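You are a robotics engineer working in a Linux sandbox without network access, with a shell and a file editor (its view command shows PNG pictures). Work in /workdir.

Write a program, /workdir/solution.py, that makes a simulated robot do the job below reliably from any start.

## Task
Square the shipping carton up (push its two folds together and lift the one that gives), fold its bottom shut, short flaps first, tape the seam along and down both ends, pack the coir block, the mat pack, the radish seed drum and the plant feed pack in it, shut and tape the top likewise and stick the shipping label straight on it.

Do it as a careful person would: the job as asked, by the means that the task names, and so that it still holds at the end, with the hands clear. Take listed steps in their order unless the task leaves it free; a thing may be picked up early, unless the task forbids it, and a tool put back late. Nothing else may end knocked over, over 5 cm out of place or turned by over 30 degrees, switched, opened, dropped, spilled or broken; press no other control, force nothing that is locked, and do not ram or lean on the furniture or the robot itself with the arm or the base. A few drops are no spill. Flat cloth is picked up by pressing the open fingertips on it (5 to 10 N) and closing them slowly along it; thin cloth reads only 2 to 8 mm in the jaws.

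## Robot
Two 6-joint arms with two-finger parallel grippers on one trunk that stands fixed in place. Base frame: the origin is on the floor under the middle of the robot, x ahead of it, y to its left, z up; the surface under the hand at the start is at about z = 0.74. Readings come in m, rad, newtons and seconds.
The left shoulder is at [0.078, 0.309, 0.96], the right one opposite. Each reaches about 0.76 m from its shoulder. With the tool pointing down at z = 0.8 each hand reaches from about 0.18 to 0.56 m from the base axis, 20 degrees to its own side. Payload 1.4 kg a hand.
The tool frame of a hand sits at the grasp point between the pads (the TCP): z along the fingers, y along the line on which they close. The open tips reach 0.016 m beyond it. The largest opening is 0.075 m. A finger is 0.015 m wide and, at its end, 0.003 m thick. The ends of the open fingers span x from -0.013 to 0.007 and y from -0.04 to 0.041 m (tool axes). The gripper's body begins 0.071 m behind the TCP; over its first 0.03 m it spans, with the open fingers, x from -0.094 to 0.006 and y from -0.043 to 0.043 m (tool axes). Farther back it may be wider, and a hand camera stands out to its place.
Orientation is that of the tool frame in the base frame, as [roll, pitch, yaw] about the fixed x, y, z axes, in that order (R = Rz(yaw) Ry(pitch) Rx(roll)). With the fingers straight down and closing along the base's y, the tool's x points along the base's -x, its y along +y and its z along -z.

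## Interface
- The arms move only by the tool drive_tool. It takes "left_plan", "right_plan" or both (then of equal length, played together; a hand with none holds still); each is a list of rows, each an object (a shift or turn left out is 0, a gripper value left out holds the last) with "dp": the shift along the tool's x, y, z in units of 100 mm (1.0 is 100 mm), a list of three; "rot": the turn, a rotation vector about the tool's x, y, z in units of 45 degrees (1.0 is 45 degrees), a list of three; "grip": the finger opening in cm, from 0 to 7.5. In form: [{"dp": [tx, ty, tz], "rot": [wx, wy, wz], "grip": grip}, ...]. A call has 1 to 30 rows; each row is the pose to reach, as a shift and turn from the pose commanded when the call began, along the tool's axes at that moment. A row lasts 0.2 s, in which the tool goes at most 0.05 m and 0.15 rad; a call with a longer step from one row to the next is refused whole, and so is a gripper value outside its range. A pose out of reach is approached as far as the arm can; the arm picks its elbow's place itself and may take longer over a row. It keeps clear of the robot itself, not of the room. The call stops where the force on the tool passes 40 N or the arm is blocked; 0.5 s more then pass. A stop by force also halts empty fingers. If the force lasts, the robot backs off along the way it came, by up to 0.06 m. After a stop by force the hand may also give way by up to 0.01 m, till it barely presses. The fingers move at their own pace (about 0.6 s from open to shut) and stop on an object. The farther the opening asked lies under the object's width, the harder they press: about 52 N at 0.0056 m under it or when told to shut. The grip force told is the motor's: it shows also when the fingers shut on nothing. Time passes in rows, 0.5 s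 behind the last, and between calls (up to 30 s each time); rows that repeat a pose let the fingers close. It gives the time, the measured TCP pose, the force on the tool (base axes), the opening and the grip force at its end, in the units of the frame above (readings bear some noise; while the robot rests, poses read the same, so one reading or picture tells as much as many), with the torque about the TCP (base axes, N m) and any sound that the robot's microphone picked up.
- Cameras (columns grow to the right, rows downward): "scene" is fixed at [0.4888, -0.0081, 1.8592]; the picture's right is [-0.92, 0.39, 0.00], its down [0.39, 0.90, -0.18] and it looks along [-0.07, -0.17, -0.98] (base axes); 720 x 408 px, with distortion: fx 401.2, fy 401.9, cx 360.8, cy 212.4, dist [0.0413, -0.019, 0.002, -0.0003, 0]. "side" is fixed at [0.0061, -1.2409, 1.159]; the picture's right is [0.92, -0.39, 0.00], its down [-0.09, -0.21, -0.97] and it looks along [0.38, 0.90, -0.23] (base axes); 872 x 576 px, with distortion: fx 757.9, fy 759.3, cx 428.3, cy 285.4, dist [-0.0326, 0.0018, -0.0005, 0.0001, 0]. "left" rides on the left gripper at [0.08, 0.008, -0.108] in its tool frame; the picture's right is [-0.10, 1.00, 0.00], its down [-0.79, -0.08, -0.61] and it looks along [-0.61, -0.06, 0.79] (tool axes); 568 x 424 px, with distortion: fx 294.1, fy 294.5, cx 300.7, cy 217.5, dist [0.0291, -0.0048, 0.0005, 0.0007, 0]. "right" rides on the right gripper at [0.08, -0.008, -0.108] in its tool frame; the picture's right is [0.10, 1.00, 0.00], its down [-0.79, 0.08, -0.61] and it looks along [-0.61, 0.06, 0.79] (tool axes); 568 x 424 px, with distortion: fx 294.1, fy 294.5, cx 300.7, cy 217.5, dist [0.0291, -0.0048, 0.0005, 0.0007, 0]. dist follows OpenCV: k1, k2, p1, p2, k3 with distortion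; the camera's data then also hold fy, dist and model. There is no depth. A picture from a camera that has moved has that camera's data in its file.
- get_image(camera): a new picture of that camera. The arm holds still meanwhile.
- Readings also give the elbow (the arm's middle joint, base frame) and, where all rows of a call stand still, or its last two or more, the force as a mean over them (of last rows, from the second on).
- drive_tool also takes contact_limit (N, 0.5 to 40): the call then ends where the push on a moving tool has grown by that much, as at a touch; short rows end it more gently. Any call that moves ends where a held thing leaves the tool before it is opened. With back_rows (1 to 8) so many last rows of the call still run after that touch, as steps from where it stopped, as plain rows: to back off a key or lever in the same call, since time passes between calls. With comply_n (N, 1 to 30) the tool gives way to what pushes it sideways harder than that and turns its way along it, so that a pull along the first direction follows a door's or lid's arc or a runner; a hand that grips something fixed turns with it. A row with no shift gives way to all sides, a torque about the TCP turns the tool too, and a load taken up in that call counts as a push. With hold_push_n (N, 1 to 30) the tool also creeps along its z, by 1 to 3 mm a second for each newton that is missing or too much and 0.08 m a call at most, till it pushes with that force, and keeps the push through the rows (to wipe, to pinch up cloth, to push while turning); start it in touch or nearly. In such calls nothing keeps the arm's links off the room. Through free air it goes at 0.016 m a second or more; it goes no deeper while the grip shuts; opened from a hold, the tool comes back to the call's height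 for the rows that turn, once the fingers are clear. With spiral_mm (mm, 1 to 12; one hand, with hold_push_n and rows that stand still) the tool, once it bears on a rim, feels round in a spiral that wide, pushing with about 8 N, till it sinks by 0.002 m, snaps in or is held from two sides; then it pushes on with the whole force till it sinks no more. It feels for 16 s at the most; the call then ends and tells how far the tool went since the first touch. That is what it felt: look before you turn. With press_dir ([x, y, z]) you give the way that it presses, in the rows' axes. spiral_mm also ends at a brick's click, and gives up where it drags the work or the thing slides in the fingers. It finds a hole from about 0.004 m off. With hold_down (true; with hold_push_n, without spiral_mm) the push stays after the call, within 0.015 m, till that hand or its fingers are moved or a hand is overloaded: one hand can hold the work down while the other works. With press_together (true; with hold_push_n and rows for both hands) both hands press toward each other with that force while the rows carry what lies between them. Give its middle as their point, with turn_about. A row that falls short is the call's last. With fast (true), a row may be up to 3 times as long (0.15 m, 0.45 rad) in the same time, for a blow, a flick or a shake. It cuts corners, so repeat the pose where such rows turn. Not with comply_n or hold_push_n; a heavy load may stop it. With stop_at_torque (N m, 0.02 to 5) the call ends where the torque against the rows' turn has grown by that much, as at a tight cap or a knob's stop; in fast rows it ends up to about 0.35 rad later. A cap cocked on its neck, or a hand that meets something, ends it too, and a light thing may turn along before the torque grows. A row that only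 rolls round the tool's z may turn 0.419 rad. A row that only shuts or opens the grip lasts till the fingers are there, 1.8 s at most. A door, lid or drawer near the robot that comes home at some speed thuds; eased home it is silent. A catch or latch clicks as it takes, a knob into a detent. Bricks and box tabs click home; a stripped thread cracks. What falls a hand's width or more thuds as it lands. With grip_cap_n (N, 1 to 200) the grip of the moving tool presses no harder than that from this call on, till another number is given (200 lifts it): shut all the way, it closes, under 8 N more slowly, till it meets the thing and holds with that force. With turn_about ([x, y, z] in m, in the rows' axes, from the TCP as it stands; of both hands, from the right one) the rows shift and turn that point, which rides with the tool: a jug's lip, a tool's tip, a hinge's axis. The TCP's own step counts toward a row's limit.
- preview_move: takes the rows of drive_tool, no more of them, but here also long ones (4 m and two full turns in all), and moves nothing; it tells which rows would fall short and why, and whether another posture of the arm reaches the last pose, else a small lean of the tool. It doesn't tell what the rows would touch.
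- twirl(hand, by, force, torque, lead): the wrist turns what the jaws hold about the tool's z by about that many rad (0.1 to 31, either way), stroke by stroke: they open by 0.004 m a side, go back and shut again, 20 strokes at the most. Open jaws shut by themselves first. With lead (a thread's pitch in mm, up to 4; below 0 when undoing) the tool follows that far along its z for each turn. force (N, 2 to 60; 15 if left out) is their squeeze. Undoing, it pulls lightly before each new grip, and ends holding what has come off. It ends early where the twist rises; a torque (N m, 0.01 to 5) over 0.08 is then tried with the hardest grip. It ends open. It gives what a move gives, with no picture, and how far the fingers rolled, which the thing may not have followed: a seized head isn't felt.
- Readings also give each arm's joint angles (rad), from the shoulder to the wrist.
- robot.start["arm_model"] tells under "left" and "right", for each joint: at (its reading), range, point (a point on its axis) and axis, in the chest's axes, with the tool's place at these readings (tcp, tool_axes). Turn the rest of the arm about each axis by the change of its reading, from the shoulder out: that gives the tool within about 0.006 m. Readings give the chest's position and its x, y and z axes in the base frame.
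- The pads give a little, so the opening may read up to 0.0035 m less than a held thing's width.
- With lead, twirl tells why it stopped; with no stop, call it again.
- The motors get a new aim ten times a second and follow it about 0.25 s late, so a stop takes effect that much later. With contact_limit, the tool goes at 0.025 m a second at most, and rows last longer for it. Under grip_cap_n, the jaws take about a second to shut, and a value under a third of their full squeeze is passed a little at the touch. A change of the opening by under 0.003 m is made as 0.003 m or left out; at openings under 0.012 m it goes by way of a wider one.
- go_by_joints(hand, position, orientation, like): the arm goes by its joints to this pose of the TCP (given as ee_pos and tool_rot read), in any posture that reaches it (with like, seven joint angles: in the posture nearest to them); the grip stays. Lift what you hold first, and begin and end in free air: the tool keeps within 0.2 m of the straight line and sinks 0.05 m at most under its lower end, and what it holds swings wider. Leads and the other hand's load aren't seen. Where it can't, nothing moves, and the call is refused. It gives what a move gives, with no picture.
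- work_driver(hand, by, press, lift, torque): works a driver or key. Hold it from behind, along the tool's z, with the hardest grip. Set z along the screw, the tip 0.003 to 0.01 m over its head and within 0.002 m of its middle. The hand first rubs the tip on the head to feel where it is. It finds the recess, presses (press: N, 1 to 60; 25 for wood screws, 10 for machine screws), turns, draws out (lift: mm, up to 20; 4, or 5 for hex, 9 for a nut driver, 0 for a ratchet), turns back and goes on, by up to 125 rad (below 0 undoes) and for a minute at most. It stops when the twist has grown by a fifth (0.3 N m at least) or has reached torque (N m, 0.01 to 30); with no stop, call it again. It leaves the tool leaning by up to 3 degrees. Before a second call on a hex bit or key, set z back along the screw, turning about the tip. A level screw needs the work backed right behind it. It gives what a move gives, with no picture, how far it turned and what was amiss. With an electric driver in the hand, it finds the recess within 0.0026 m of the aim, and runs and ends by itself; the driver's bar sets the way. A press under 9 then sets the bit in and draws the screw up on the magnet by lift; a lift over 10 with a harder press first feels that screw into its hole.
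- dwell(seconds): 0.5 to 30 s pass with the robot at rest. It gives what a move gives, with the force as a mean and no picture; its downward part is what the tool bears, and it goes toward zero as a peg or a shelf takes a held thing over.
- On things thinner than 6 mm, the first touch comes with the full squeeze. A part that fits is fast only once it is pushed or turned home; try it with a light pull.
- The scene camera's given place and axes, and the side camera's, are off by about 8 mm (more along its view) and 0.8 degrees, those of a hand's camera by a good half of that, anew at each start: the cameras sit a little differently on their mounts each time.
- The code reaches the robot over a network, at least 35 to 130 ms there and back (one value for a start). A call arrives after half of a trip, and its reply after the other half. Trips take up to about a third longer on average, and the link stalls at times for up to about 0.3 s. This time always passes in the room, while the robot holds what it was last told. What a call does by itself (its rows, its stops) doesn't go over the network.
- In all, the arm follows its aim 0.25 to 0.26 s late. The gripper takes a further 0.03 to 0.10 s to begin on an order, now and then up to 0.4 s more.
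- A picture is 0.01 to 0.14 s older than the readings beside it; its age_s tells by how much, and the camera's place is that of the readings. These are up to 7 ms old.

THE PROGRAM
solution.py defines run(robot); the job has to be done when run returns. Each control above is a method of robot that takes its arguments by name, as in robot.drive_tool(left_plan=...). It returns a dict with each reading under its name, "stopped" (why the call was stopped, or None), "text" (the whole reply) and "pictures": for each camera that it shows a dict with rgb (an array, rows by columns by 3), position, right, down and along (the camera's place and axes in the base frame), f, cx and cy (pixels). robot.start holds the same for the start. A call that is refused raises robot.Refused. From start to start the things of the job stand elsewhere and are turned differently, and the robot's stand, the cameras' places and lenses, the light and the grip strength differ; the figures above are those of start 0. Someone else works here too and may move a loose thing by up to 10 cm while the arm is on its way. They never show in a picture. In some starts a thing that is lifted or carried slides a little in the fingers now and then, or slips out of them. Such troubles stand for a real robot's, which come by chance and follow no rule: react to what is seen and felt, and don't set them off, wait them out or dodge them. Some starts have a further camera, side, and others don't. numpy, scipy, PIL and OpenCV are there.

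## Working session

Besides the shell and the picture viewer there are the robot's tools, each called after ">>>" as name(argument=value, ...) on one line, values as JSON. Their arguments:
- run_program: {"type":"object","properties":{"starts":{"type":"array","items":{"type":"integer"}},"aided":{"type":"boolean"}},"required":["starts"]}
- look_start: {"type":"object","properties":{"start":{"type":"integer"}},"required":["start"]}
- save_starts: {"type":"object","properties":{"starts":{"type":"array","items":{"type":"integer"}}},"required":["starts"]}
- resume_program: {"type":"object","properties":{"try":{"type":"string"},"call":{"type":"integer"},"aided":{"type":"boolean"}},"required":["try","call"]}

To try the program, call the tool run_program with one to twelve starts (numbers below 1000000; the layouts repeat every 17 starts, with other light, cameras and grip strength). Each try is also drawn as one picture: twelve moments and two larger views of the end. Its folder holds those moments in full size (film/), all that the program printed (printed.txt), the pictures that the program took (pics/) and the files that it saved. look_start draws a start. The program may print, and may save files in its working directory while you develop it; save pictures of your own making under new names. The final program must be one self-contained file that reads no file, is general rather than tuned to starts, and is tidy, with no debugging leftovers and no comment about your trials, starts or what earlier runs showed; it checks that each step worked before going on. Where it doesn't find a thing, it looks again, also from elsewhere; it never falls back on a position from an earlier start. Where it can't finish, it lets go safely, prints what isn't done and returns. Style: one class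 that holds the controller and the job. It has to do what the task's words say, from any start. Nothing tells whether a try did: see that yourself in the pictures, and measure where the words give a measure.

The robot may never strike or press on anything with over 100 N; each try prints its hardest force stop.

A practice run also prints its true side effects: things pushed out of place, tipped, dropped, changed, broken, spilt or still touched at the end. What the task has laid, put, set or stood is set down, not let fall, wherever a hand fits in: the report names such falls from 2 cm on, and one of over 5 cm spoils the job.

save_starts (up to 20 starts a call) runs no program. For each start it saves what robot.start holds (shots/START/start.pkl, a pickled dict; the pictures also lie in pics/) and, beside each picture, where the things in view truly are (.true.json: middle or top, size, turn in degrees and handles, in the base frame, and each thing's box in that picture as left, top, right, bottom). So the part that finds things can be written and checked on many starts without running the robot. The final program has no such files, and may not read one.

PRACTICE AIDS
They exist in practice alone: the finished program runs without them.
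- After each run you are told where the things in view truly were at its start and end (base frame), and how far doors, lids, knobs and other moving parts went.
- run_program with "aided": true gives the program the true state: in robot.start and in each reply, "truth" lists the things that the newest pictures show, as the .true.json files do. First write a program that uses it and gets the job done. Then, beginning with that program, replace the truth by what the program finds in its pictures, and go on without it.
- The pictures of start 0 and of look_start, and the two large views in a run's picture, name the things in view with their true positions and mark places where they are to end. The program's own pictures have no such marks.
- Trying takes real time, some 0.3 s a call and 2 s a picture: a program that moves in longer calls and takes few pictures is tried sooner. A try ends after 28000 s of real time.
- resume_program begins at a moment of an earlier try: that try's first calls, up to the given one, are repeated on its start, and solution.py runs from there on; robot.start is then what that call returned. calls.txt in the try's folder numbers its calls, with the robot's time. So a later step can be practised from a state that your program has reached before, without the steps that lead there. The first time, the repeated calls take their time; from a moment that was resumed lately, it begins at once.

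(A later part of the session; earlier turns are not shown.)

>>> run_program(starts=[0,1,6,11,13,14,15,16], aided=true)

```text
start 0: the program ran to its end; ended at 455 s after 222 calls; force stops 0; side effects: none; picture: runs/077_start0/film.png
truly, at the start (base frame, m): shipping carton middle [0.417, -0.068, 0.741], turned -89.0 degrees; coir block middle [0.435, 0.126, 0.756], turned -72.0 degrees; shipping carton inside top [0.373, -0.069, 0.818], turned -89.0 degrees; mat pack middle [0.63, 0.001, 0.754], turned -98.0 degrees; radish seed drum middle [0.63, -0.273, 0.762], turned -25.0 degrees; plant feed pack middle [0.45, -0.371, 0.761], turned -70.0 degrees; shipping label middle [0.535, 0.134, 0.815], turned -81.0 degrees; shipping carton right bottom flap middle [0.337, -0.25, 0.744], turned to -0.0 degrees (shut 90.0, open 0.0); green tape gun middle [0.514, -0.481, 0.769], turned 0.0 degrees; shipping carton back bottom flap middle [0.332, -0.22, 0.75], turned to 0.0 degrees (shut 90.0, open 0.0); shipping carton right wall middle [0.422, -0.248, 0.744], turned to 2.0 degrees (shut 90.0, open 0.0); shipping carton back wall middle [0.421, -0.218, 0.75], turned to 178.0 degrees (shut 90.0, open 0.0); label feeder middle [0.561, 0.138, 0.777], turned -81.0 degrees; shipping carton right top flap middle [0.507, -0.246, 0.744], turned to -0.0 degrees (shut 90.0, open 0.0)
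truly, at the end (base frame, m): shipping carton middle [0.44, -0.154, 0.741], turned -87.0 degrees; coir block middle [0.395, 0.179, 0.756], turned -21.0 degrees; shipping carton inside top [0.395, -0.156, 0.818], turned -87.0 degrees; mat pack middle [0.333, -0.434, 0.754], turned 169.0 degrees; radish seed drum middle [0.63, -0.273, 0.762], turned -25.0 degrees; plant feed pack middle [0.327, -0.571, 0.761], turned -135.0 degrees; shipping label middle [0.535, 0.134, 0.815], turned -81.0 degrees; shipping carton back bottom flap middle [0.358, -0.298, 0.799], turned to -0.0 degrees (shut 90.0, open 0.0); shipping carton back wall middle [0.447, -0.293, 0.799], turned to 158.9 degrees (shut 90.0, open 0.0); shipping carton right bottom flap middle [0.363, -0.333, 0.768], turned to -0.0 degrees (shut 90.0, open 0.0); shipping carton right wall middle [0.448, -0.329, 0.769], turned to 21.1 degrees (shut 90.0, open 0.0); shipping carton left bottom flap middle [0.353, -0.122, 0.772], turned to 0.0 degrees (shut 90.0, open 0.0); shipping carton back top flap middle [0.535, -0.289, 0.799], turned to 0.0 degrees (shut 90.0, open 0.0); shipping carton front bottom flap middle [0.351, -0.158, 0.741], turned to 0.1 degrees (shut 90.0, open 0.0); shipping carton left wall middle [0.438, -0.118, 0.772], turned to 21.1 degrees (shut 90.0, open 0.0); shipping carton right top flap middle [0.533, -0.325, 0.768], turned to -0.0 degrees (shut 90.0, open 0.0)
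truly, parts that move: shipping carton right bottom flap turns from 90 (shut) to 0 (open) degrees: -0 at the start, -0 to -0 on the way, -0 at the end; shipping carton back bottom flap turns from 90 (shut) to 0 (open) degrees: 0 at the start, 0 to 0 on the way, -0 at the end; shipping carton right wall turns from 90 (shut) to 0 (open) degrees: 2 at the start, 2 to 86.9 on the way, 21.1 at the end; shipping carton back wall turns from 90 (shut) to 0 (open) degrees: 178 at the start, 93.1 to 178 on the way, 158.9 at the end; shipping carton right top flap turns from 90 (shut) to 0 (open) degrees: -0 at the start, -0 to -0 on the way, -0 at the end; shipping carton left bottom flap turns from 90 (shut) to 0 (open) degrees: 0 at the start, 0 to 0 on the way, 0 at the end; shipping carton front bottom flap turns from 90 (shut) to 0 (open) degrees: 0 at the start, 0 to 0.1 on the way, 0.1 at the end; shipping carton left wall turns from 90 (shut) to 0 (open) degrees: 2 at the start, 2 to 86.9 on the way, 21.1 at the end

start 1: the program ran to its end; ended at 1569 s after 861 calls; force stops 0; side effects: none; picture: runs/077_start1/film.png
truly, at the start (base frame, m): shipping carton middle [0.48, 0.073, 0.741], turned -76.0 degrees; coir block middle [0.695, 0.125, 0.755], turned 68.0 degrees; shipping carton inside top [0.437, 0.062, 0.818], turned -76.0 degrees; mat pack middle [0.532, 0.293, 0.753], turned -153.0 degrees; radish seed drum middle [0.747, -0.077, 0.761], turned -159.0 degrees; plant feed pack middle [0.726, -0.174, 0.76], turned -60.0 degrees; shipping label middle [0.405, 0.374, 0.815], turned -76.0 degrees; label feeder middle [0.43, 0.38, 0.777], turned -76.0 degrees; shipping carton back bottom flap middle [0.43, -0.094, 0.75],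 turned to 0.0 degrees (shut 90.0, open 0.0); shipping carton front bottom flap middle [0.394, 0.051, 0.741], turned to 0.0 degrees (shut 90.0, open 0.0); shipping carton left bottom flap middle [0.39, 0.081, 0.748], turned to 0.0 degrees (shut 90.0, open 0.0); shipping carton right bottom flap middle [0.441, -0.122, 0.744], turned to -0.0 degrees (shut 90.0, open 0.0); shipping carton left wall middle [0.473, 0.102, 0.748], turned to 2.0 degrees (shut 90.0, open 0.0); shipping carton left top flap middle [0.555, 0.123, 0.748], turned to 0.0 degrees (shut 90.0, open 0.0); shipping carton back wall middle [0.516, -0.073, 0.75], turned to 178.0 degrees (shut 90.0, open 0.0); shipping carton right wall middle [0.524, -0.102, 0.744], turned to 2.0 degrees (shut 90.0, open 0.0)
truly, at the end (base frame, m): shipping carton middle [0.394, -0.102, 0.792], turned 156.0 degrees; shipping label middle [0.425, -0.006, 0.844], turned -114.0 degrees; label feeder middle [0.43, 0.38, 0.777], turned -76.0 degrees
truly, parts that move: shipping carton back bottom flap turns from 90 (shut) to 0 (open) degrees: 0 at the start, -7.7 to 90.5 on the way, 90.1 at the end; shipping carton front bottom flap turns from 90 (shut) to 0 (open) degrees: 0 at the start, -2 to 90.6 on the way, 90 at the end; shipping carton left bottom flap turns from 90 (shut) to 0 (open) degrees: 0 at the start, 0 to 145.7 on the way, 89.8 at the end; shipping carton right bottom flap turns from 90 (shut) to 0 (open) degrees: -0 at the start, -0 to 143.7 on the way, 89.8 at the end; shipping carton left wall turns from 90 (shut) to 0 (open) degrees: 2 at the start, 2 to 135 on the way, 89.5 at the end; shipping carton left top flap turns from 90 (shut) to 0 (open) degrees: 0 at the start, -0.1 to 140.8 on the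 way, 91.2 at the end; shipping carton back wall turns from 90 (shut) to 0 (open) degrees: 178 at the start, 45 to 178 on the way, 90.5 at the end; shipping carton right wall turns from 90 (shut) to 0 (open) degrees: 2 at the start, 2 to 135 on the way, 89.5 at the end
While moving the mat pack aside: the mat pack is not in the fingers.
While moving the coir block aside: the coir block is not in the fingers.
While moving the radish seed drum aside: the right hand cannot reach that far.
The carton is packed, taped and labelled.

start 6: the program ran to its end; ended at 487 s after 245 calls; force stops 23, the hardest at 68 N; side effects: none; picture: runs/077_start6/film.png
truly, at the start (base frame, m): shipping carton middle [0.49, -0.035, 0.749], turned -81.0 degrees; coir block middle [0.769, 0.169, 0.763], turned 71.0 degrees; shipping carton inside top [0.446, -0.042, 0.825], turned -81.0 degrees; mat pack middle [0.384, 0.179, 0.761], turned -22.0 degrees; radish seed drum middle [0.516, -0.323, 0.769], turned 66.0 degrees; plant feed pack middle [0.718, -0.171, 0.768], turned -65.0 degrees; shipping label middle [0.483, 0.238, 0.822], turned -81.0 degrees; shipping carton back bottom flap middle [0.425, -0.197, 0.758], turned to 0.0 degrees (shut 90.0, open 0.0); shipping carton right bottom flap middle [0.434, -0.226, 0.751], turned to -0.0 degrees (shut 90.0, open 0.0); shipping carton front bottom flap middle [0.402, -0.049, 0.749], turned to 0.0 degrees (shut 90.0, open 0.0); shipping carton back wall middle [0.513, -0.184, 0.758], turned to 178.0 degrees (shut 90.0, open 0.0); shipping carton left bottom flap middle [0.402, -0.019, 0.755], turned to 0.0 degrees (shut 90.0, open 0.0); shipping carton right wall middle [0.518, -0.214, 0.751],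 turned to 2.0 degrees (shut 90.0, open 0.0); shipping carton left wall middle [0.486, -0.006, 0.755], turned to 2.0 degrees (shut 90.0, open 0.0); shipping carton back top flap middle [0.601, -0.17, 0.758], turned to 0.0 degrees (shut 90.0, open 0.0); shipping carton right top flap middle [0.602, -0.2, 0.751], turned to -0.0 degrees (shut 90.0, open 0.0)
truly, at the end (base frame, m): coir block middle [0.76, 0.17, 0.763], turned 72.0 degrees; shipping carton inside top [0.446, -0.045, 0.829], turned -81.0 degrees; mat pack middle [0.397, 0.368, 0.761], turned 13.0 degrees; radish seed drum middle [0.451, -0.404, 0.769], turned 123.0 degrees; plant feed pack middle [0.416, -0.28, 0.776], turned -86.0 degrees; shipping label middle [0.483, 0.238, 0.822], turned -81.0 degrees
truly, parts that move: shipping carton back bottom flap turns from 90 (shut) to 0 (open) degrees: 0 at the start, 0 to 0.4 on the way, 0.4 at the end; shipping carton right bottom flap turns from 90 (shut) to 0 (open) degrees: -0 at the start, -0 to -0 on the way, -0 at the end; shipping carton front bottom flap turns from 90 (shut) to 0 (open) degrees: 0 at the start, 0 to 0 on the way, 0 at the end; shipping carton back wall turns from 90 (shut) to 0 (open) degrees: 178 at the start, 178 to 178 on the way, 178 at the end; shipping carton left bottom flap turns from 90 (shut) to 0 (open) degrees: 0 at the start, 0 to 0 on the way, 0 at the end; shipping carton right wall turns from 90 (shut) to 0 (open) degrees: 2 at the start, 2 to 2 on the way, 2 at the end; shipping carton left wall turns from 90 (shut) to 0 (open) degrees: 2 at the start, 2 to 2 on the way, 2 at the end; shipping carton back top flap turns from 90 (shut) to 0 (open) degrees: 0 at the start, 0 to 0 on the way, 0 at the end
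While moving the coir block aside: a move was cut short: stopped in row 9 (left hand): the force on the tool passed its limit at 68 N (the readings are from after the stop); the commanded pose is now the measured one.
While looking at the carton: a move was cut short: stopped in row 5 (left hand): the force on the tool passed its limit at 47 N (the readings are from after the stop); the commanded pose is now the measured one.
While looking at the carton: a move was cut short: stopped in row 6 (left hand): the force on the tool passed its limit at 46 N (the readings are from after the stop); the commanded pose is now the measured one.
While looking at the carton: a move was cut short: stopped in row 6 (left hand): the force on the tool passed its limit at 48 N (the readings are from after the stop); the commanded pose is now the measured one.
Stopped, because looking at the carton does not work. Not done: the bottom, packing the coir block, packing the mat pack, packing the radish seed drum, packing the plant feed pack, the top, the label.

start 11: the program ran to its end; ended at 459 s after 239 calls; force stops 0; side effects: none; picture: runs/077_start11/film.png
truly, at the start (base frame, m): shipping carton middle [0.524, -0.202, 0.745], turned -132.0 degrees; coir block middle [0.466, 0.05, 0.76], turned -96.0 degrees; shipping carton inside top [0.491, -0.172, 0.822], turned -132.0 degrees; mat pack middle [0.65, 0.02, 0.758], turned -40.0 degrees; radish seed drum middle [0.59, -0.411, 0.766], turned 154.0 degrees; plant feed pack middle [0.67, -0.48, 0.765], turned 170.0 degrees; shipping label middle [0.692, 0.147, 0.819], turned -76.0 degrees; green tape gun middle [0.412, -0.643, 0.773], turned 14.0 degrees; shipping carton right wall middle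 [0.403, -0.336, 0.748], turned to 2.0 degrees (shut 90.0, open 0.0); shipping carton right bottom flap middle [0.34, -0.278, 0.748], turned to -0.0 degrees (shut 90.0, open 0.0); shipping carton right top flap middle [0.466, -0.392, 0.748], turned to -0.0 degrees (shut 90.0, open 0.0); shipping carton back wall middle [0.423, -0.313, 0.754], turned to 178.0 degrees (shut 90.0, open 0.0); shipping carton back bottom flap middle [0.357, -0.253, 0.754], turned to 0.0 degrees (shut 90.0, open 0.0); shipping carton back top flap middle [0.489, -0.373, 0.754], turned to 0.0 degrees (shut 90.0, open 0.0)
truly, at the end (base frame, m): shipping carton middle [0.475, -0.167, 0.745], turned -93.0 degrees; coir block middle [0.322, -0.52, 0.76], turned 141.0 degrees; shipping carton inside top [0.431, -0.165, 0.822], turned -93.0 degrees; mat pack middle [0.495, 0.277, 0.758], turned -4.0 degrees; radish seed drum middle [0.394, -0.436, 0.766], turned -70.0 degrees; plant feed pack middle [0.275, -0.622, 0.765], turned 124.0 degrees; shipping label middle [0.692, 0.147, 0.819], turned -76.0 degrees; shipping carton back bottom flap middle [0.381, -0.302, 0.807], turned to 0.0 degrees (shut 90.0, open 0.0); shipping carton back wall middle [0.469, -0.305, 0.807], turned to 157.3 degrees (shut 90.0, open 0.0); shipping carton right bottom flap middle [0.383, -0.338, 0.774], turned to 0.0 degrees (shut 90.0, open 0.0); shipping carton left bottom flap middle [0.392, -0.127, 0.778], turned to 0.3 degrees (shut 90.0, open 0.0); shipping carton back top flap middle [0.558, -0.309, 0.807], turned to 0.0 degrees (shut 90.0, open 0.0); shipping carton left wall middle [0.477, -0.131, 0.778], turned to 22.7 degrees (shut 90.0, open 0.0); shipping carton front bottom flap middle [0.387,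 -0.163, 0.745], turned to 0.1 degrees (shut 90.0, open 0.0); shipping carton left top flap middle [0.562, -0.134, 0.778], turned to 0.0 degrees (shut 90.0, open 0.0); shipping carton front top flap middle [0.564, -0.171, 0.745], turned to 0.2 degrees (shut 90.0, open 0.0)
truly, parts that move: shipping carton right wall turns from 90 (shut) to 0 (open) degrees: 2 at the start, 2 to 85.2 on the way, 22.7 at the end; shipping carton right bottom flap turns from 90 (shut) to 0 (open) degrees: -0 at the start, -0 to -0 on the way, 0 at the end; shipping carton right top flap turns from 90 (shut) to 0 (open) degrees: -0 at the start, -0 to -0 on the way, 0 at the end; shipping carton back wall turns from 90 (shut) to 0 (open) degrees: 178 at the start, 94.8 to 178 on the way, 157.3 at the end; shipping carton back bottom flap turns from 90 (shut) to 0 (open) degrees: 0 at the start, 0 to 0 on the way, 0 at the end; shipping carton back top flap turns from 90 (shut) to 0 (open) degrees: 0 at the start, 0 to 0 on the way, 0 at the end; shipping carton left bottom flap turns from 90 (shut) to 0 (open) degrees: 0 at the start, 0 to 0.3 on the way, 0.3 at the end; shipping carton front bottom flap turns from 90 (shut) to 0 (open) degrees: 0 at the start, 0 to 0.1 on the way, 0.1 at the end

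start 13: the program ran to its end; ended at 615 s after 330 calls; force stops 2, the hardest at 42 N; side effects: none; picture: runs/077_start13/film.png
truly, at the start (base frame, m): shipping carton middle [0.357, 0.069, 0.746], turned -65.0 degrees; coir block middle [0.573, 0.121, 0.76], turned 124.0 degrees; shipping carton inside top [0.317, 0.05, 0.823], turned -65.0 degrees; mat pack middle [0.624, 0.254, 0.758], turned -16.0 degrees; radish seed drum middle [0.411, -0.24, 0.766], turned 164.0 degrees; plant feed pack middle [0.562, -0.191, 0.765], turned -114.0 degrees; shipping label middle [0.405, 0.307, 0.82], turned -102.0 degrees; shipping carton back bottom flap middle [0.341, -0.104, 0.755], turned to 0.0 degrees (shut 90.0, open 0.0); shipping carton right bottom flap middle [0.358, -0.13, 0.749], turned to -0.0 degrees (shut 90.0, open 0.0); shipping carton left wall middle [0.344, 0.097, 0.753], turned to 2.0 degrees (shut 90.0, open 0.0); shipping carton left bottom flap middle [0.268, 0.06, 0.753], turned to 0.0 degrees (shut 90.0, open 0.0); shipping carton back wall middle [0.421, -0.066, 0.755], turned to 178.0 degrees (shut 90.0, open 0.0); shipping carton left top flap middle [0.421, 0.133, 0.753], turned to 0.0 degrees (shut 90.0, open 0.0); shipping carton right wall middle [0.434, -0.094, 0.749], turned to 2.0 degrees (shut 90.0, open 0.0); shipping carton front bottom flap middle [0.277, 0.031, 0.746], turned to 0.0 degrees (shut 90.0, open 0.0); shipping carton front top flap middle [0.437, 0.107, 0.746], turned to 0.0 degrees (shut 90.0, open 0.0)
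truly, at the end (base frame, m): shipping carton middle [0.413, 0.003, 0.746], turned -91.0 degrees; coir block middle [0.369, 0.47, 0.76], turned -150.0 degrees; shipping carton inside top [0.369, 0.004, 0.823], turned -91.0 degrees; mat pack middle [0.624, 0.254, 0.758], turned -16.0 degrees; radish seed drum middle [0.421, -0.552, 0.766], turned 134.0 degrees; plant feed pack middle [0.245, -0.448, 0.765], turned -128.0 degrees; shipping label middle [0.405, 0.307, 0.82], turned -102.0 degrees; shipping carton back bottom flap middle [0.323, -0.131, 0.814], turned to 0.3 degrees (shut 90.0, open 0.0); shipping carton back wall middle [0.411, -0.132, 0.814], turned to 154.9 degrees (shut 90.0, open 0.0); shipping carton right bottom flap middle [0.326, -0.169, 0.778], turned to 0.0 degrees (shut 90.0, open 0.0); shipping carton right wall middle [0.411, -0.171, 0.778], turned to 25.1 degrees (shut 90.0, open 0.0); shipping carton back top flap middle [0.5, -0.134, 0.814], turned to 0.2 degrees (shut 90.0, open 0.0); shipping carton left bottom flap middle [0.329, 0.042, 0.782], turned to -0.8 degrees (shut 90.0, open 0.0); shipping carton left wall middle [0.414, 0.041, 0.782], turned to 25.1 degrees (shut 90.0, open 0.0); shipping carton right top flap middle [0.496, -0.171, 0.778], turned to 0.2 degrees (shut 90.0, open 0.0); shipping carton front bottom flap middle [0.324, 0.004, 0.747], turned to 0.6 degrees (shut 90.0, open 0.0)
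truly, parts that move: shipping carton back bottom flap turns from 90 (shut) to 0 (open) degrees: 0 at the start, 0 to 0.4 on the way, 0.3 at the end; shipping carton right bottom flap turns from 90 (shut) to 0 (open) degrees: -0 at the start, -0 to 0.1 on the way, 0 at the end; shipping carton left wall turns from 90 (shut) to 0 (open) degrees: 2 at the start, 2 to 85.7 on the way, 25.1 at the end; shipping carton left bottom flap turns from 90 (shut) to 0 (open) degrees: 0 at the start, -0.8 to 0 on the way, -0.8 at the end; shipping carton back wall turns from 90 (shut) to 0 (open) degrees: 178 at the start, 94.3 to 178 on the way, 154.9 at the end; shipping carton left top flap turns from 90 (shut) to 0 (open) degrees: 0 at the start, 0 to 0.1 on the way, 0.1 at the end; shipping carton right wall turns from 90 (shut) to 0 (open) degrees: 2 at the start, 2 to 85.7 on the way, 25.1 at the end; shipping carton front bottom flap turns from 90 (shut) to 0 (open) degrees: 0 at the start, 0 to 0.6 on the way, 0.6 at the end
While squaring the carton: a move was cut short: stopped in row 8 (left hand): the force on the tool passed its limit at 40 N (the readings are from after the stop); the commanded pose is now the measured one.
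While squaring the carton: a move was cut short: stopped in row 7 (left hand): the force on the tool passed its limit at 42 N (the readings are from after the stop); the commanded pose is now the measured one.

start 14: the program ran to its end; ended at 1443 s after 819 calls; force stops 0; side effects: none; picture: runs/077_start14/film.png
truly, at the start (base frame, m): shipping carton middle [0.437, -0.041, 0.736], turned -87.0 degrees; coir block middle [0.507, 0.211, 0.75], turned -125.0 degrees; shipping carton inside top [0.392, -0.043, 0.812], turned -87.0 degrees; mat pack middle [0.327, 0.182, 0.748], turned 13.0 degrees; radish seed drum middle [0.554, -0.322, 0.756], turned -87.0 degrees; plant feed pack middle [0.271, -0.253, 0.755], turned -43.0 degrees; shipping label middle [0.404, 0.372, 0.809], turned -101.0 degrees; shipping carton back bottom flap middle [0.355, -0.195, 0.745], turned to 0.0 degrees (shut 90.0, open 0.0); shipping carton front bottom flap middle [0.348, -0.045, 0.736], turned to 0.0 degrees (shut 90.0, open 0.0); shipping carton left bottom flap middle [0.35, -0.015, 0.742], turned to 0.0 degrees (shut 90.0, open 0.0); shipping carton right bottom flap middle [0.36, -0.224, 0.738], turned to -0.0 degrees (shut 90.0, open 0.0); label feeder middle [0.43, 0.367, 0.771], turned -101.0 degrees; shipping carton back wall middle [0.443, -0.191, 0.745], turned to 178.0 degrees (shut 90.0, open 0.0); shipping carton left wall middle [0.435, -0.011, 0.742], turned to 2.0 degrees (shut 90.0, open 0.0); shipping carton right wall middle [0.445, -0.221, 0.738], turned to 2.0 degrees (shut 90.0, open 0.0); shipping carton back top flap middle [0.532, -0.187, 0.745], turned to 0.0 degrees (shut 90.0, open 0.0)
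truly, at the end (base frame, m): shipping carton middle [0.39, -0.104, 0.786], turned 157.0 degrees; shipping label middle [0.425, -0.011, 0.839], turned -113.0 degrees; green tape gun middle [0.368, -0.471, 0.763], turned 13.0 degrees; label feeder middle [0.43, 0.367, 0.771], turned -101.0 degrees
truly, parts that move: shipping carton back bottom flap turns from 90 (shut) to 0 (open) degrees: 0 at the start, -10.2 to 90.6 on the way, 90.1 at the end; shipping carton front bottom flap turns from 90 (shut) to 0 (open) degrees: 0 at the start, -2.2 to 90.6 on the way, 90 at the end; shipping carton left bottom flap turns from 90 (shut) to 0 (open) degrees: 0 at the start, 0 to 145.8 on the way, 89.8 at the end; shipping carton right bottom flap turns from 90 (shut) to 0 (open) degrees: -0 at the start, -0 to 144.5 on the way, 89.7 at the end; shipping carton back wall turns from 90 (shut) to 0 (open) degrees: 178 at the start, 45 to 178 on the way, 90 at the end; shipping carton left wall turns from 90 (shut) to 0 (open) degrees: 2 at the start, 2 to 135 on the way, 90 at the end; shipping carton right wall turns from 90 (shut) to 0 (open) degrees: 2 at the start, 2 to 135 on the way, 90 at the end; shipping carton back top flap turns from 90 (shut) to 0 (open) degrees: 0 at the start, -1.5 to 90.5 on the way, 90.4 at the end
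While taping the top: a move was cut short: stopped in row 8 (right hand): the held thing left the tool; the commanded pose is now the measured one.
The carton is packed, taped and labelled.

start 15: the program ran to its end; ended at 665 s after 354 calls; force stops 0; side effects: order back bottom is still touched; picture: runs/077_start15/film.png
truly, at the start (base frame, m): shipping carton middle [0.463, 0.052, 0.747], turned -71.0 degrees; coir block middle [0.679, 0.22, 0.761], turned 120.0 degrees; shipping carton inside top [0.421, 0.038, 0.823], turned -71.0 degrees; mat pack middle [0.56, 0.253, 0.759], turned 26.0 degrees; radish seed drum middle [0.702, 0.031, 0.767], turned -50.0 degrees; plant feed pack middle [0.73, -0.052, 0.766], turned 47.0 degrees; shipping label middle [0.32, 0.48, 0.82], turned -105.0 degrees; label feeder middle [0.346, 0.473, 0.782], turned -105.0 degrees; shipping carton left wall middle [0.453, 0.081, 0.753], turned to 2.0 degrees (shut 90.0, open 0.0); shipping carton left bottom flap middle [0.373, 0.053, 0.753], turned to 0.0 degrees (shut 90.0, open 0.0); shipping carton left top flap middle [0.533, 0.109, 0.753], turned to 0.0 degrees (shut 90.0, open 0.0); shipping carton front bottom flap middle [0.379, 0.023, 0.747], turned to 0.0 degrees (shut 90.0, open 0.0); shipping carton front top flap middle [0.547, 0.081, 0.747], turned to 0.0 degrees (shut 90.0, open 0.0); shipping carton right bottom flap middle [0.441, -0.146, 0.749], turned to -0.0 degrees (shut 90.0, open 0.0); shipping carton back bottom flap middle [0.428, -0.118, 0.756], turned to 0.0 degrees (shut 90.0, open 0.0); shipping carton back wall middle [0.512, -0.089, 0.756], turned to 178.0 degrees (shut 90.0, open 0.0)
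truly, at the end (base frame, m): shipping carton middle [0.345, 0.063, 0.761], turned -90.0 degrees; coir block middle [0.345, 0.326, 0.761], turned -144.0 degrees; shipping carton inside top [0.269, 0.058, 0.808], turned -90.0 degrees; mat pack middle [0.473, 0.348, 0.759], turned 6.0 degrees; radish seed drum middle [0.362, 0.207, 0.767], turned 19.0 degrees; plant feed pack middle [0.459, -0.348, 0.765], turned -121.0 degrees; shipping label middle [0.32, 0.48, 0.82], turned -105.0 degrees; label feeder middle [0.346, 0.473, 0.782], turned -105.0 degrees
truly, parts that move: shipping carton left wall turns from 90 (shut) to 0 (open) degrees: 2 at the start, 2 to 135 on the way, 69.5 at the end; shipping carton left bottom flap turns from 90 (shut) to 0 (open) degrees: 0 at the start, -3.5 to 1.2 on the way, 1.1 at the end; shipping carton left top flap turns from 90 (shut) to 0 (open) degrees: 0 at the start, -1.2 to 0 on the way, -1.2 at the end; shipping carton front bottom flap turns from 90 (shut) to 0 (open) degrees: 0 at the start, -1.5 to 0.6 on the way, -1.5 at the end; shipping carton front top flap turns from 90 (shut) to 0 (open) degrees: 0 at the start, 0 to 1 on the way, 1 at the end; shipping carton right bottom flap turns from 90 (shut) to 0 (open) degrees: -0 at the start, -0 to -0 on the way, 0 at the end; shipping carton back bottom flap turns from 90 (shut) to 0 (open) degrees: 0 at the start, -23 to 0 on the way, -8.8 at the end; shipping carton back wall turns from 90 (shut) to 0 (open) degrees: 178 at the start, 45 to 178 on the way, 110.5 at the end
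While moving the plant feed pack aside: the right hand cannot reach that far.
While looking at the carton: the carton is not to be made out.
While looking at the carton: the carton is not to be made out.
While looking at the carton: the carton is not to be made out.
Stopped, because looking at the carton does not work. Not done: the bottom, packing the coir block, packing the mat pack, packing the radish seed drum, packing the plant feed pack, the top, the label.

start 16: the program ran to its end; ended at 361 s after 199 calls; force stops 0; side effects: none; picture: runs/077_start16/film.png
truly, at the start (base frame, m): shipping carton middle [0.373, 0.052, 0.739], turned -93.0 degrees; coir block middle [0.603, 0.196, 0.753], turned -59.0 degrees; shipping carton inside top [0.329, 0.055, 0.816], turned -93.0 degrees; mat pack middle [0.315, 0.254, 0.751], turned -161.0 degrees; radish seed drum middle [0.562, 0.098, 0.759], turned 90.0 degrees; plant feed pack middle [0.514, -0.251, 0.758], turned 127.0 degrees; shipping label middle [0.488, 0.332, 0.813], turned -91.0 degrees; shipping carton back bottom flap middle [0.277, -0.093, 0.748], turned to 0.0 degrees (shut 90.0, open 0.0); shipping carton back wall middle [0.365, -0.097, 0.748], turned to 178.0 degrees (shut 90.0, open 0.0); shipping carton front bottom flap middle [0.285, 0.057, 0.739], turned to 0.0 degrees (shut 90.0, open 0.0); shipping carton left bottom flap middle [0.29, 0.087, 0.746], turned to 0.0 degrees (shut 90.0, open 0.0); shipping carton left wall middle [0.375, 0.082, 0.746], turned to 2.0 degrees (shut 90.0, open 0.0); shipping carton back top flap middle [0.454, -0.102, 0.748], turned to 0.0 degrees (shut 90.0, open 0.0); shipping carton front top flap middle [0.462, 0.048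, 0.739], turned to 0.0 degrees (shut 90.0, open 0.0); shipping carton left top flap middle [0.46, 0.078, 0.746], turned to 0.0 degrees (shut 90.0, open 0.0); label feeder middle [0.514, 0.332, 0.775], turned -91.0 degrees
truly, at the end (base frame, m): shipping carton middle [0.39, 0.035, 0.739], turned -89.0 degrees; coir block middle [0.603, 0.196, 0.753], turned -59.0 degrees; shipping carton inside top [0.346, 0.034, 0.816], turned -89.0 degrees; mat pack middle [0.315, 0.254, 0.751], turned -161.0 degrees; radish seed drum middle [0.373, 0.447, 0.759], turned 30.0 degrees; plant feed pack middle [0.421, -0.376, 0.758], turned 169.0 degrees; shipping label middle [0.488, 0.332, 0.813], turned -91.0 degrees; shipping carton back bottom flap middle [0.303, -0.106, 0.798], turned to 0.0 degrees (shut 90.0, open 0.0); shipping carton back wall middle [0.392, -0.105, 0.798], turned to 158.6 degrees (shut 90.0, open 0.0); shipping carton right bottom flap middle [0.307, -0.142, 0.767], turned to -0.0 degrees (shut 90.0, open 0.0); shipping carton left bottom flap middle [0.305, 0.07, 0.77], turned to 0.0 degrees (shut 90.0, open 0.0); shipping carton back top flap middle [0.481, -0.104, 0.798], turned to 0.0 degrees (shut 90.0, open 0.0); shipping carton left wall middle [0.39, 0.071, 0.77], turned to 21.4 degrees (shut 90.0, open 0.0); shipping carton right top flap middle [0.477, -0.139, 0.767], turned to -0.0 degrees (shut 90.0, open 0.0); shipping carton front bottom flap middle [0.301, 0.034, 0.739], turned to 0.2 degrees (shut 90.0, open 0.0); shipping carton left top flap middle [0.475, 0.072, 0.77], turned to 0.0 degrees (shut 90.0, open 0.0)
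truly, parts that move: shipping carton back bottom flap turns from 90 (shut) to 0 (open) degrees: 0 at the start, 0 to 0 on the way, 0 at the end; shipping carton back wall turns from 90 (shut) to 0 (open) degrees: 178 at the start, 94.6 to 178 on the way, 158.6 at the end; shipping carton front bottom flap turns from 90 (shut) to 0 (open) degrees: 0 at the start, 0 to 0.2 on the way, 0.2 at the end; shipping carton left bottom flap turns from 90 (shut) to 0 (open) degrees: 0 at the start, 0 to 0 on the way, 0 at the end; shipping carton left wall turns from 90 (shut) to 0 (open) degrees: 2 at the start, 2 to 85.4 on the way, 21.4 at the end; shipping carton back top flap turns from 90 (shut) to 0 (open) degrees: 0 at the start, 0 to 0 on the way, 0 at the end; shipping carton front top flap turns from 90 (shut) to 0 (open) degrees: 0 at the start, 0 to 0 on the way, 0 at the end; shipping carton left top flap turns from 90 (shut) to 0 (open) degrees: 0 at the start, 0 to 0 on the way, 0 at the end
```

```bash
cd /workdir; for n in 0 11 13 16; do grep -E "^(EXC|TROUBLE)" runs/077_start$n/log.txt | cut -c1-250; done; sed -n '/>> squaring/,$p' runs/077_start13/log.txt | cut -c1-150 | head -70
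```

```text
EXC TypeError("can't multiply sequence by non-int of type 'numpy.bool'") do_job:2099 work_on:2128 next_step:2040 plan_squaring:2012 cheapest:296 <lambda>:2012 rehearse:2169 rehearse:777 squaring_steps:1971 square_up:1338
EXC TypeError("can't multiply sequence by non-int of type 'numpy.bool'") do_job:2099 work_on:2128 next_step:2040 plan_squaring:2012 cheapest:296 <lambda>:2012 rehearse:2169 rehearse:777 squaring_steps:1971 square_up:1338
TROUBLE a move was cut short: stopped in row 8 (left hand): the force on the tool passed its limit at 40 N (the readings are from after the stop); the commanded pose is now the measured one square_up:1338 go:1324 move:684 play:2183 play:708 send:2179
TROUBLE a move was cut short: stopped in row 7 (left hand): the force on the tool passed its limit at 42 N (the readings are from after the stop); the commanded pose is now the measured one square_up:1349 bend:1328 go:1324 move:684 play:2183 play:708
EXC TypeError("can't multiply sequence by non-int of type 'numpy.bool'") do_job:2099 work_on:2128 next_step:2040 plan_squaring:2012 cheapest:296 <lambda>:2012 rehearse:2169 rehearse:777 squaring_steps:1971 square_up:1338
EXC TypeError("can't multiply sequence by non-int of type 'numpy.bool'") do_job:2099 work_on:2128 next_step:2040 plan_squaring:2012 cheapest:296 <lambda>:2012 rehearse:2169 rehearse:777 squaring_steps:1971 square_up:1338
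>> squaring the carton
 204 384s L 372,125,803 e-4,1,-2 r1 F5,-3,-4 g0
 205 387s R 479,-264,809 e1,0,0 r1 F-12,1,2 g0
   confirm 0.96/304 at 431,-67,751 y-76 w2 0,0,0,0 0,0,0,0 err 1,0,0 max 2
 211 390s L 375,125,803 e-2,1,-2 r0 F0,-1,4 g0 R 480,-264,810 e2,0,1 r0 F-8,0,2 g0
 212 392s L 370,123,762 e0,0,0 r0 F0,1,0 g0 R 477,-265,760 e0,0,0 r0 F1,0,4 g0
    ! stopped : stopped in row 8 (left hand): the force on the tool passed its limit at 40 N (the readings are from after the stop); the commanded pos
TROUBLE a move was cut short: stopped in row 8 (left hand): the force on the tool passed its limit at 40 N (the readings are from after the stop); the
 213 394s L 370,123,762 e0,0,0 r0 F0,1,1 g0 R 477,-264,760 e0,0,0 r0 F1,0,2 g0
 214 394s L 370,120,763 e1,-2,1 r1 F0,0,0 g15
 215 396s L 369,124,800 e-1,1,-2 r1 F-1,1,-6 g15
 216 397s L 367,127,798 e-1,3,-2 r1 F-5,2,-1 g15 R 476,-264,761 e-1,0,1 r0 F-10,0,1 g0
 217 398s R 476,-261,763 e-1,3,3 r1 F-3,0,4 g15
 218 400s R 474,-262,795 e-3,3,-5 r1 F-1,0,-4 g15
 219 403s L 320,388,1025 e-3,-4,4 r2 F1,-1,-4 g15
 220 406s R 317,-393,1022 e-2,1,2 r1 F4,0,4 g15
 221 409s R 361,-234,909 e-2,0,-3 r1 F-6,3,0 g0
 222 412s L 347,71,915 e-2,1,-8 r2 F-6,4,-1 g0
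   carton 0.82/396 at 430,-68,750 y-76 w2 0,0,0,0 0,0,0,0 err 1,-1,0 max 2
   spot gun 0.50/0.1 NO err 151,27,-1 -144
   spot gun 0.77/1.0 err 3,0,-1 1
   spot coir 0.79/1.0 err -3,0,-1 1
   spot mat  0.92/1.0 err 3,-2,-1 -1
   spot radi 0.71/0.5 NO err 1,-1,-1 0
   spot radi 0.76/0.9 err 4,1,-1 -0
   spot plan 0.00/0.0 NO
   spot plan 0.84/1.0 err 3,-2,-1 -3
== 228 squaring the carton
   squaring [0.43, -0.068, 0.75] -75.703 0.0 1.567 0.241 0.007 0.118 {'r': 'l carry_carton:1399', 'g': 'lr bend:1328', 'a': 'l set_grip:764', 'c': (0.
   park False [0.32, -0.5, 0.772] 40.0 0.031 0.376 0.052
>> squaring the carton
 229 423s L 365,129,792 e-9,6,-13 r3 F3,-2,0 g0
 230 426s R 478,-258,810 e1,2,0 r0 F-10,-2,1 g0
   confirm 0.94/265 at 431,-68,750 y-76 w2 0,0,0,0 0,0,0,0 err 2,-1,0 max 3
 236 430s L 374,127,802 e-1,4,-3 r1 F3,-3,-3 g0 R 477,-262,808 e0,-1,-3 r0 F8,2,-1 g0
 237 433s L 365,129,757 e-11,8,2 r2 F-9,10,29 g0 R 476,-261,759 e-1,-1,4 r0 F-1,0,6 g0
 238 435s L 365,127,757 e-10,6,3 r2 F-10,14,30 g0 R 469,-225,760 e-1,11,-1 r2 F11,-5,0 g0
      box b:0,0,0,0 t:0,0,0,0 w2 [0.406, 0.022, 0.746] y-75 t0
 239 437s L 366,127,759 e0,0,0 r0 F-2,3,6 g0 R 469,-228,760 e0,0,0 r0 F1,-2,-1 g0
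    ! stopped : stopped in row 7 (left hand): the force on the tool passed its limit at 42 N (the readings are from after the stop); the commanded pos
      box b:0,0,0,0 t:0,0,0,0 w2 [0.407, 0.022, 0.746] y-75 t0
TROUBLE a move was cut short: stopped in row 7 (left hand): the force on the tool passed its limit at 42 N (the readings are from after the stop); the
 240 438s L 366,128,759 e0,0,0 r0 F0,1,2 g0 R 469,-228,760 e0,0,0 r0 F0,-1,2 g0
 241 439s L 368,124,763 e2,-3,4 r1 F-1,1,3 g15
      box b:0,0,0,0 t:0,0,0,0 w2 [0.41, 0.009, 0.751] y-76 t2
 242 440s L 368,127,799 e2,-1,0 r1 F-1,0,-6 g15
      box b:0,0,0,0 t:0,0,0,0 w2 [0.409, 0.013, 0.776] y-76 t8
 243 442s L 368,128,795 e0,1,-4 r1 F-5,1,3 g15 R 471,-236,760 e1,-2,0 r0 F-5,0,1 g0
      box b:0,0,0,0 t:0,0,0,0 w2 [0.408, 0.014, 0.774] y-76 t7
 244 443s R 473,-242,760 e2,-8,1 r1 F0,-1,0 g15
      box b:0,0,0,0 t:0,0,0,0 w2 [0.409, 0.014, 0.774] y-76 t7
 245 445s R 471,-244,794 e1,-9,-6 r2 F0,-1,-5 g15
      box b:0,0,0,0 t:0,0,0,0 w2 [0.408, 0.014, 0.783] y-76 t2
 246 447s R 318,-393,1023 e-1,2,2 r1 F4,0,4 g15
      box b:0,0,0,0 t:0,0,0,0 w2 [0.406, 0.013, 0.773] y-77 t7
 247 450s L 323,390,1021 e0,-3,0 r1 F1,0,-5 g15
    ! heard : thud
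      box b:0,0,0,0 t:0,0,0,0 w2 [0.429, 0.071, 0.746] y-91 t0
 248 454s R 355,-232,912 e-2,2,-1 r1 F-8,2,1 g0
 249 456s L 343,69,916 e-4,1,-3 r1 F-6,5,-3 g0
   carton 0.90/340 at 428,-3,752 y-91 w2 0,0,0,0 0,0,0,0 err 0,1,1 max 1
   spot gun 0.48/0.1 NO err 156,12,-1 169
   spot gun 0.75/1.0 err 6,-1,-1 3
   spot coir 0.79/1.0 err -3,0,-1 0
   spot mat  0.92/1.0 err 3,-2,-1 -1
   spot radi 0.72/0.5 NO err 1,0,-1 0
   spot radi 0.79/0.9 err 4,1,-1 -0
   spot plan 0.00/0.0 NO
   spot plan 0.84/1.0 err 3,0,-1 -6
== 255 squaring the carton
```

```bash
cd /workdir; ls runs/077_start13 | head -20; sed -n '210,213p;236,239p' runs/077_start13/calls.txt | cut -c1-400; sed -n 1,110p src/00_geometry.py
```

```text
calls.txt
film
film.png
log.txt
mark_101.pk
mark_122.pk
mark_143.pk
mark_164.pk
mark_185.pk
mark_203.pk
mark_228.pk
mark_255.pk
mark_273.pk
mark_291.pk
mark_328.pk
mark_80.pk
pics
printed.txt
solution.py
view0000_scene.pk
210 389.2 s get_image
211 390.4 s drive_tool
212 392.4 s drive_tool
213 393.6 s drive_tool
236 430.1 s drive_tool
237 432.6 s drive_tool
238 434.8 s drive_tool
239 436.7 s drive_tool
"""Squares, tapes, packs and labels a shipping carton with two soft arms.

Lengths are in metres, forces in newtons, joint angles in radians and all other angles in degrees.
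"""
from collections import Counter, namedtuple
from contextlib import suppress
from copy import copy, deepcopy
from itertools import product
from types import SimpleNamespace as Record

import cv2
import numpy as np
from scipy.ndimage import gaussian_filter1d, minimum_filter1d
from scipy.sparse.csgraph import dijkstra
from scipy.spatial.transform import Rotation

# ---------------------------------------------------------------- geometry

DEG = np.pi / 180
X, Y, Z = EYE = np.eye(3)
ZERO = np.zeros(3)
DOWN = np.diag([-1.0, 1.0, -1.0])
Box = namedtuple("Box", "centre half axes")
Way = namedtuple("Way", "p R grip push", defaults=(None, ZERO))


class Trouble(Exception):
    """A step cannot be done or did not work."""


def vec(*values):
    return np.array(values, float)


def norm(v):
    return np.linalg.norm(v, axis=-1)


def unit(v):
    return np.asarray(v, float) / np.maximum(norm(v), 1e-12)[..., None]


def sin(angle):
    return np.sin(np.asarray(angle) * DEG)


def cos(angle):
    return np.cos(np.asarray(angle) * DEG)


def wrap(angle, period=360):
    return (angle + period / 2) % period - period / 2


def heading(v):
    return np.arctan2(v[..., 1], v[..., 0]) / DEG


def rot(axis, angle):
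    """Rotation matrices about a unit axis, one for each angle."""
    c, s = cos(angle)[..., None, None], sin(angle)[..., None, None]
    x, y, z = axis
    return c * EYE + s * np.array([[0, -z, y], [z, 0, -x], [-y, x, 0]]) + (1 - c) * np.outer(axis, axis)


def spin(rotvec):
    return cv2.Rodrigues(np.asarray(rotvec, float))[0]


def unspin(R):
    return Rotation.from_matrix(R).as_rotvec()


def apply(R, v):
    return (R @ np.asarray(v, float)[..., None])[..., 0]


def grid(*axes):
    """All combinations of the given values, as one flat array for each axis."""
    return [a.ravel() for a in np.meshgrid(*axes, indexing="ij")]


def placed(boxes, origin, R):
    return [Box(origin + R @ b.centre, b.half, R @ b.axes) for b in boxes]


def box_distance(points, box):
    d = np.abs((points - box.centre) @ box.axes) - box.half
    return norm(np.maximum(d, 0)) + np.minimum(d.max(-1), 0)


def ball_gap(a, b):
    """Least gap between two sets of balls, each given as rows of x, y, z, radius."""
    square = (a[..., :, None, :3] ** 2).sum(-1) + (b[..., None, :, :3] ** 2).sum(-1)
    square = square - 2 * a[..., :3] @ np.swapaxes(b[..., :3], -1, -2)
    return (np.sqrt(np.maximum(square, 0)) - a[..., :, None, 3] - b[..., None, :, 3]).min((-1, -2))


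# ---------------------------------------------------------------- the arms

SIDE = {"left": 1, "right": -1}
OTHER = {"left": "right", "right": "left"}
Q_LOW = vec(-2.583, -1.535, 0.035, -1.535, 0.035, -2.059)
Q_HIGH = vec(3.019, 2.059, 3.054, 1.535, 3.106, 2.059)
STIFFNESS = vec(80, 80, 80, 10, 10, 10)
FRICTION_LAG = vec(0.48, 1.48, 1.05, 1.3, 1.0, 0.87) * DEG
UPPER_ARM, FOREARM, WRIST, HAND = 0.264, vec(-0.06, 0, 0.245), 0.074, vec(0.044, 0, 0.166)
TIP, TIP_RADIUS = vec(-0.002, 0, 0.011), 0.005
ROBOT_BODY = [Box(vec(0.045, 0, 0.848), vec(0.12, 0.42, 0.02), EYE),
              Box(vec(-0.02, 0, 1.1), vec(0.05, 0.05, 0.6), EYE),
```

```bash
cd /workdir; for n in 0 16 14; do sed -n '/>> squaring/,/== /p' runs/077_start$n/log.txt | grep -v "spot" | sed 's/b:[0-9,-]* t:[0-9,-]* //' | cut -c1-130 | head -48; done
```

```text
>> squaring the carton
 184 367s L 429,-27,795 e0,1,-2 r0 F1,-1,3 g0
 185 369s R 436,-427,802 e-4,3,0 r1 F-10,6,0 g0
   confirm 0.96/289 at 441,-225,742 y-89 w2 0,0,0,0 0,0,0,0 err 2,1,-3 max 4
 191 372s L 427,-26,794 e-2,2,-3 r0 F4,-4,-4 g0 R 443,-430,803 e3,0,1 r1 F-10,6,1 g0
 192 375s L 423,-26,751 e-7,4,3 r1 F-4,6,16 g0 R 442,-433,752 e2,-3,5 r1 F-3,2,10 g0
 193 376s R 438,-429,754 e-2,0,-7 r1 F10,-5,-4 g0
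 194 378s R 438,-424,759 e-2,1,-7 r1 F9,-6,-3 g0
 195 379s R 437,-419,761 e-3,1,-7 r1 F11,-6,-3 g0
 196 380s R 438,-415,761 e-2,2,-7 r1 F11,-6,-3 g0
 197 381s R 438,-412,761 e-1,0,-7 r1 F10,-7,-3 g0
      box w2 [0.438, -0.15, 0.741] y-89 t0
 198 382s R 438,-409,761 e-1,-1,-7 r1 F6,-6,-2 g0
      box w2 [0.438, -0.148, 0.741] y-89 t0
 199 384s L 422,-27,751 e-8,2,4 r1 F-5,10,16 g0 R 438,-400,762 e-2,5,-6 r1 F7,-13,-4 g0
      box w2 [0.438, -0.141, 0.741] y-89 t0
 200 387s L 422,-34,755 e-7,-4,8 r1 F-5,27,14 g0 R 438,-394,763 e-1,10,-5 r2 F3,-26,-2 g0
      box w2 [0.438, -0.14, 0.741] y-89 t0
 201 389s L 423,-33,755 e-7,-3,8 r2 F-3,23,15 g0 R 438,-392,788 e-2,11,-4 r2 F6,-26,0 g0
      box w11 [0.438, -0.14, 0.741] y-89 t0
 202 393s L 427,-28,750 e-2,0,4 r1 F-1,4,12 g0 R 430,-266,906 e-5,6,-6 r2 F8,-4,1 g0
      box w86 [0.44, -0.146, 0.743] y-91 t1
 204 406s L 429,-30,753 e-1,0,6 r1 F-2,4,2 g0 R 437,-409,848 e-1,0,0 r0 F-8,5,-1 g0
      box w39 [0.443, -0.147, 0.741] y-89 t0
 205 409s R 433,-330,892 e-2,1,-4 r1 F9,-5,0 g60
 206 411s R 436,-363,818 e-1,1,0 r0 F-9,3,1 g60
      box w21 [0.442, -0.147, 0.747] y-88 t3
 207 416s L 424,-38,750 e-6,-9,4 r2 F0,-2,6 g0 R 421,-205,871 e-12,4,-19 r4 F8,-2,0 g60
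      box w20 [0.44, -0.154, 0.746] y-87 t2
 208 418s L 425,-1,790 e-4,3,-7 r1 F5,-3,-5 g0
      box w21 [0.44, -0.154, 0.741] y-87 t0
 209 422s L 286,451,1020 e-2,-1,1 r0 F2,1,-3 g0
 210 424s R 422,-141,835 e-10,-3,-17 r3 F-7,-2,0 g60
 212 444s R 434,-292,929 e0,1,-2 r0 F-10,4,-2 g60
 213 445s R 354,-259,967 e-1,2,0 r1 F7,-1,1 g0
 214 449s L 352,-11,981 e-4,1,-3 r1 F-6,7,-5 g0
   guesses [0.34, 0.69, 0.2, 0.69, 0.89, 0.89, 0.57]
   carton 0.89/349 at 443,-224,769 y-87 w21 0,0,1,1 3,0,2,0 err 0,-1,-2 max 2
== 220 squaring the carton
>> squaring the carton
 161 275s L 389,164,800 e-2,0,-2 r1 F-6,-1,2 g0
 162 276s R 381,-238,803 e-3,0,-1 r1 F-8,-1,2 g0
   confirm 0.83/314 at 390,-35,744 y-91 w2 0,0,0,0 0,0,0,0 err 0,1,0 max 2
 168 280s L 392,163,801 e1,-1,0 r0 F0,-2,-4 g0 R 383,-238,804 e-1,0,-1 r0 F1,-2,-4 g0
 169 282s L 384,163,750 e-6,0,-1 r1 F0,2,10 g0 R 378,-240,751 e-7,-2,2 r1 F-2,-2,12 g0
 170 284s R 380,-239,759 e-4,-2,-2 r1 F6,-2,-4 g0
 171 285s R 380,-235,759 e-5,-2,-3 r1 F4,-2,-4 g0
 172 286s R 381,-232,761 e-4,-3,-2 r1 F7,-2,-3 g0
 173 287s R 382,-227,760 e-3,-2,-4 r1 F7,-2,-3 g0
 174 288s R 381,-223,760 e-4,-1,-4 r1 F6,-2,-3 g0
 175 290s R 380,-220,760 e-5,-3,-4 r1 F6,-1,-4 g0
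      box w2 [0.391, 0.04, 0.739] y-91 t0
 176 291s L 384,162,751 e-7,-1,-1 r2 F-1,6,10 g0 R 383,-209,762 e-2,4,-3 r0 F7,-8,-4 g0
      box w2 [0.393, 0.048, 0.739] y-91 t0
 177 293s L 383,157,752 e-8,-5,1 r2 F2,24,9 g0 R 384,-205,763 e-1,8,-1 r1 F5,-22,-4 g0
 178 295s L 383,158,752 e-8,-5,1 r2 F2,19,9 g0 R 389,-201,791 e5,10,3 r2 F9,-22,0 g0
      box w13 [0.395, 0.048, 0.739] y-90 t0
 179 300s L 384,164,749 e-7,0,-1 r1 F0,2,9 g0 R 382,-77,906 e-3,4,-2 r1 F-6,-6,0 g0
      box w85 [0.394, 0.047, 0.74] y-91 t1
 181 313s L 385,162,751 e-6,0,0 r1 F-2,2,-1 g0 R 379,-220,843 e-3,-2,-2 r1 F-8,2,-2 g0
      box w38 [0.393, 0.046, 0.739] y-91 t0
 182 316s R 382,-141,900 e0,-2,1 r0 F6,0,1 g60
 183 318s R 381,-174,820 e-2,-1,-1 r0 F-7,-1,1 g60
      box w20 [0.391, 0.047, 0.741] y-90 t1
 184 323s L 383,155,749 e-8,-9,-1 r2 F-2,-2,5 g0 R 369,-22,870 e-16,-4,-23 r4 F-6,-6,1 g60
      box w21 [0.39, 0.035, 0.739] y-89 t0
 185 324s L 389,188,799 e-2,-1,-2 r0 F-1,-1,-5 g0
 186 327s L 285,458,1027 e-1,-2,4 r1 F4,1,4 g0
 187 330s R 372,42,834 e-13,-11,-20 r4 F-7,-7,0 g60
 189 349s R 382,-104,932 e-1,-2,-2 r0 F-1,1,-4 g60
 190 351s R 314,-103,985 e0,-2,-2 r1 F0,-1,-5 g0
 191 354s L 312,193,977 e-2,0,-3 r1 F-6,-2,-3 g0
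   guesses [0.41, 0.55, 0.21, 0.55, 0.94, 0.93, 0.55]
   carton 0.94/379 at 390,-33,772 y-89 w22 0,0,1,0 0,0,1,1 err -1,2,3 max 4
== 197 squaring the carton
>> squaring the carton
 165 278s L 423,89,792 e-1,2,-2 r0 F-7,2,3 g0
 166 281s R 443,-313,798 e-1,1,1 r0 F-9,2,2 g0
   confirm 0.98/271 at 437,-111,737 y-87 w2 0,0,0,0 0,0,0,0 err -3,5,-3 max 5
 172 284s L 424,87,795 e0,-1,0 r0 F-8,2,2 g0 R 443,-314,798 e-1,0,1 r0 F-8,2,1 g0
 173 287s L 419,86,745 e-5,0,1 r1 F0,2,10 g0 R 441,-314,745 e-2,0,3 r1 F-9,0,10 g0
 174 288s R 438,-312,748 e-6,1,-6 r1 F8,-3,-4 g0
 175 289s R 438,-309,753 e-5,1,-6 r1 F8,-3,-3 g0
 176 290s R 437,-305,754 e-6,0,-6 r1 F5,-4,-3 g0
 177 292s R 439,-301,754 e-4,0,-6 r1 F9,-3,-3 g0
 178 293s R 439,-298,755 e-4,0,-6 r1 F9,-3,-3 g0
 179 294s R 439,-295,754 e-3,-1,-6 r1 F9,-4,-4 g0
      box w2 [0.437, -0.038, 0.736] y-87 t0
 180 296s L 419,84,745 e-5,-1,1 r1 F1,6,9 g0 R 436,-284,755 e-6,5,-5 r1 F10,-11,-4 g0
      box w2 [0.437, -0.03, 0.736] y-88 t0
 181 298s L 420,78,748 e-4,-8,4 r1 F-6,24,9 g0 R 436,-280,756 e-6,10,-5 r2 F4,-26,-4 g0
 182 300s L 420,79,747 e-4,-7,3 r1 F-2,20,7 g0 R 436,-276,784 e-5,11,0 r3 F9,-26,0 g0
      box w13 [0.437, -0.03, 0.736] y-87 t0
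 183 304s L 419,89,744 e-5,1,1 r1 F-1,2,9 g0 R 428,-154,899 e-5,4,-5 r2 F0,-4,-2 g0
      box w84 [0.438, -0.031, 0.737] y-88 t1
 185 317s L 420,86,748 e-4,0,3 r1 F-3,3,0 g0 R 438,-293,841 e-2,1,0 r0 F-8,3,-1 g0
      box w37 [0.439, -0.032, 0.736] y-87 t0
 186 320s R 433,-216,888 e-2,1,-3 r1 F9,-1,0 g60
 187 323s R 437,-250,814 e0,-1,1 r0 F-8,0,0 g60
      box w22 [0.439, -0.031, 0.736] y-87 t0
 188 327s L 419,90,744 e-5,2,1 r1 F1,3,8 g0 R 427,-87,883 e-2,7,-3 r1 F-1,-2,6 g61
      box w103 [0.438, -0.031, 0.736] y-86 t0
 189 329s L 420,112,790 e-3,0,-3 r1 F-2,-2,-5 g0
      box w103 [0.438, -0.03, 0.736] y-86 t0
 190 332s L 291,449,1016 e0,-1,2 r1 F4,1,3 g0
 191 334s R 421,-24,847 e-4,-1,1 r1 F-8,-7,6 g60
      box w135 [0.438, -0.028, 0.736] y-86 t0
 193 354s R 432,-177,923 e0,1,-3 r1 F-2,2,-4 g60
      box w92 [0.439, -0.027, 0.736] y-86 t0
 194 356s R 354,-181,968 e-1,0,-1 r1 F8,0,0 g0
 195 359s L 354,101,970 e-1,-1,-3 r2 F-7,2,-3 g0
   carton 0.85/374 at 435,-21,810 y-87 w93 3,0,2,0 1,0,0,0 err -4,2,-2 max 5
== 201 squaring the carton
```

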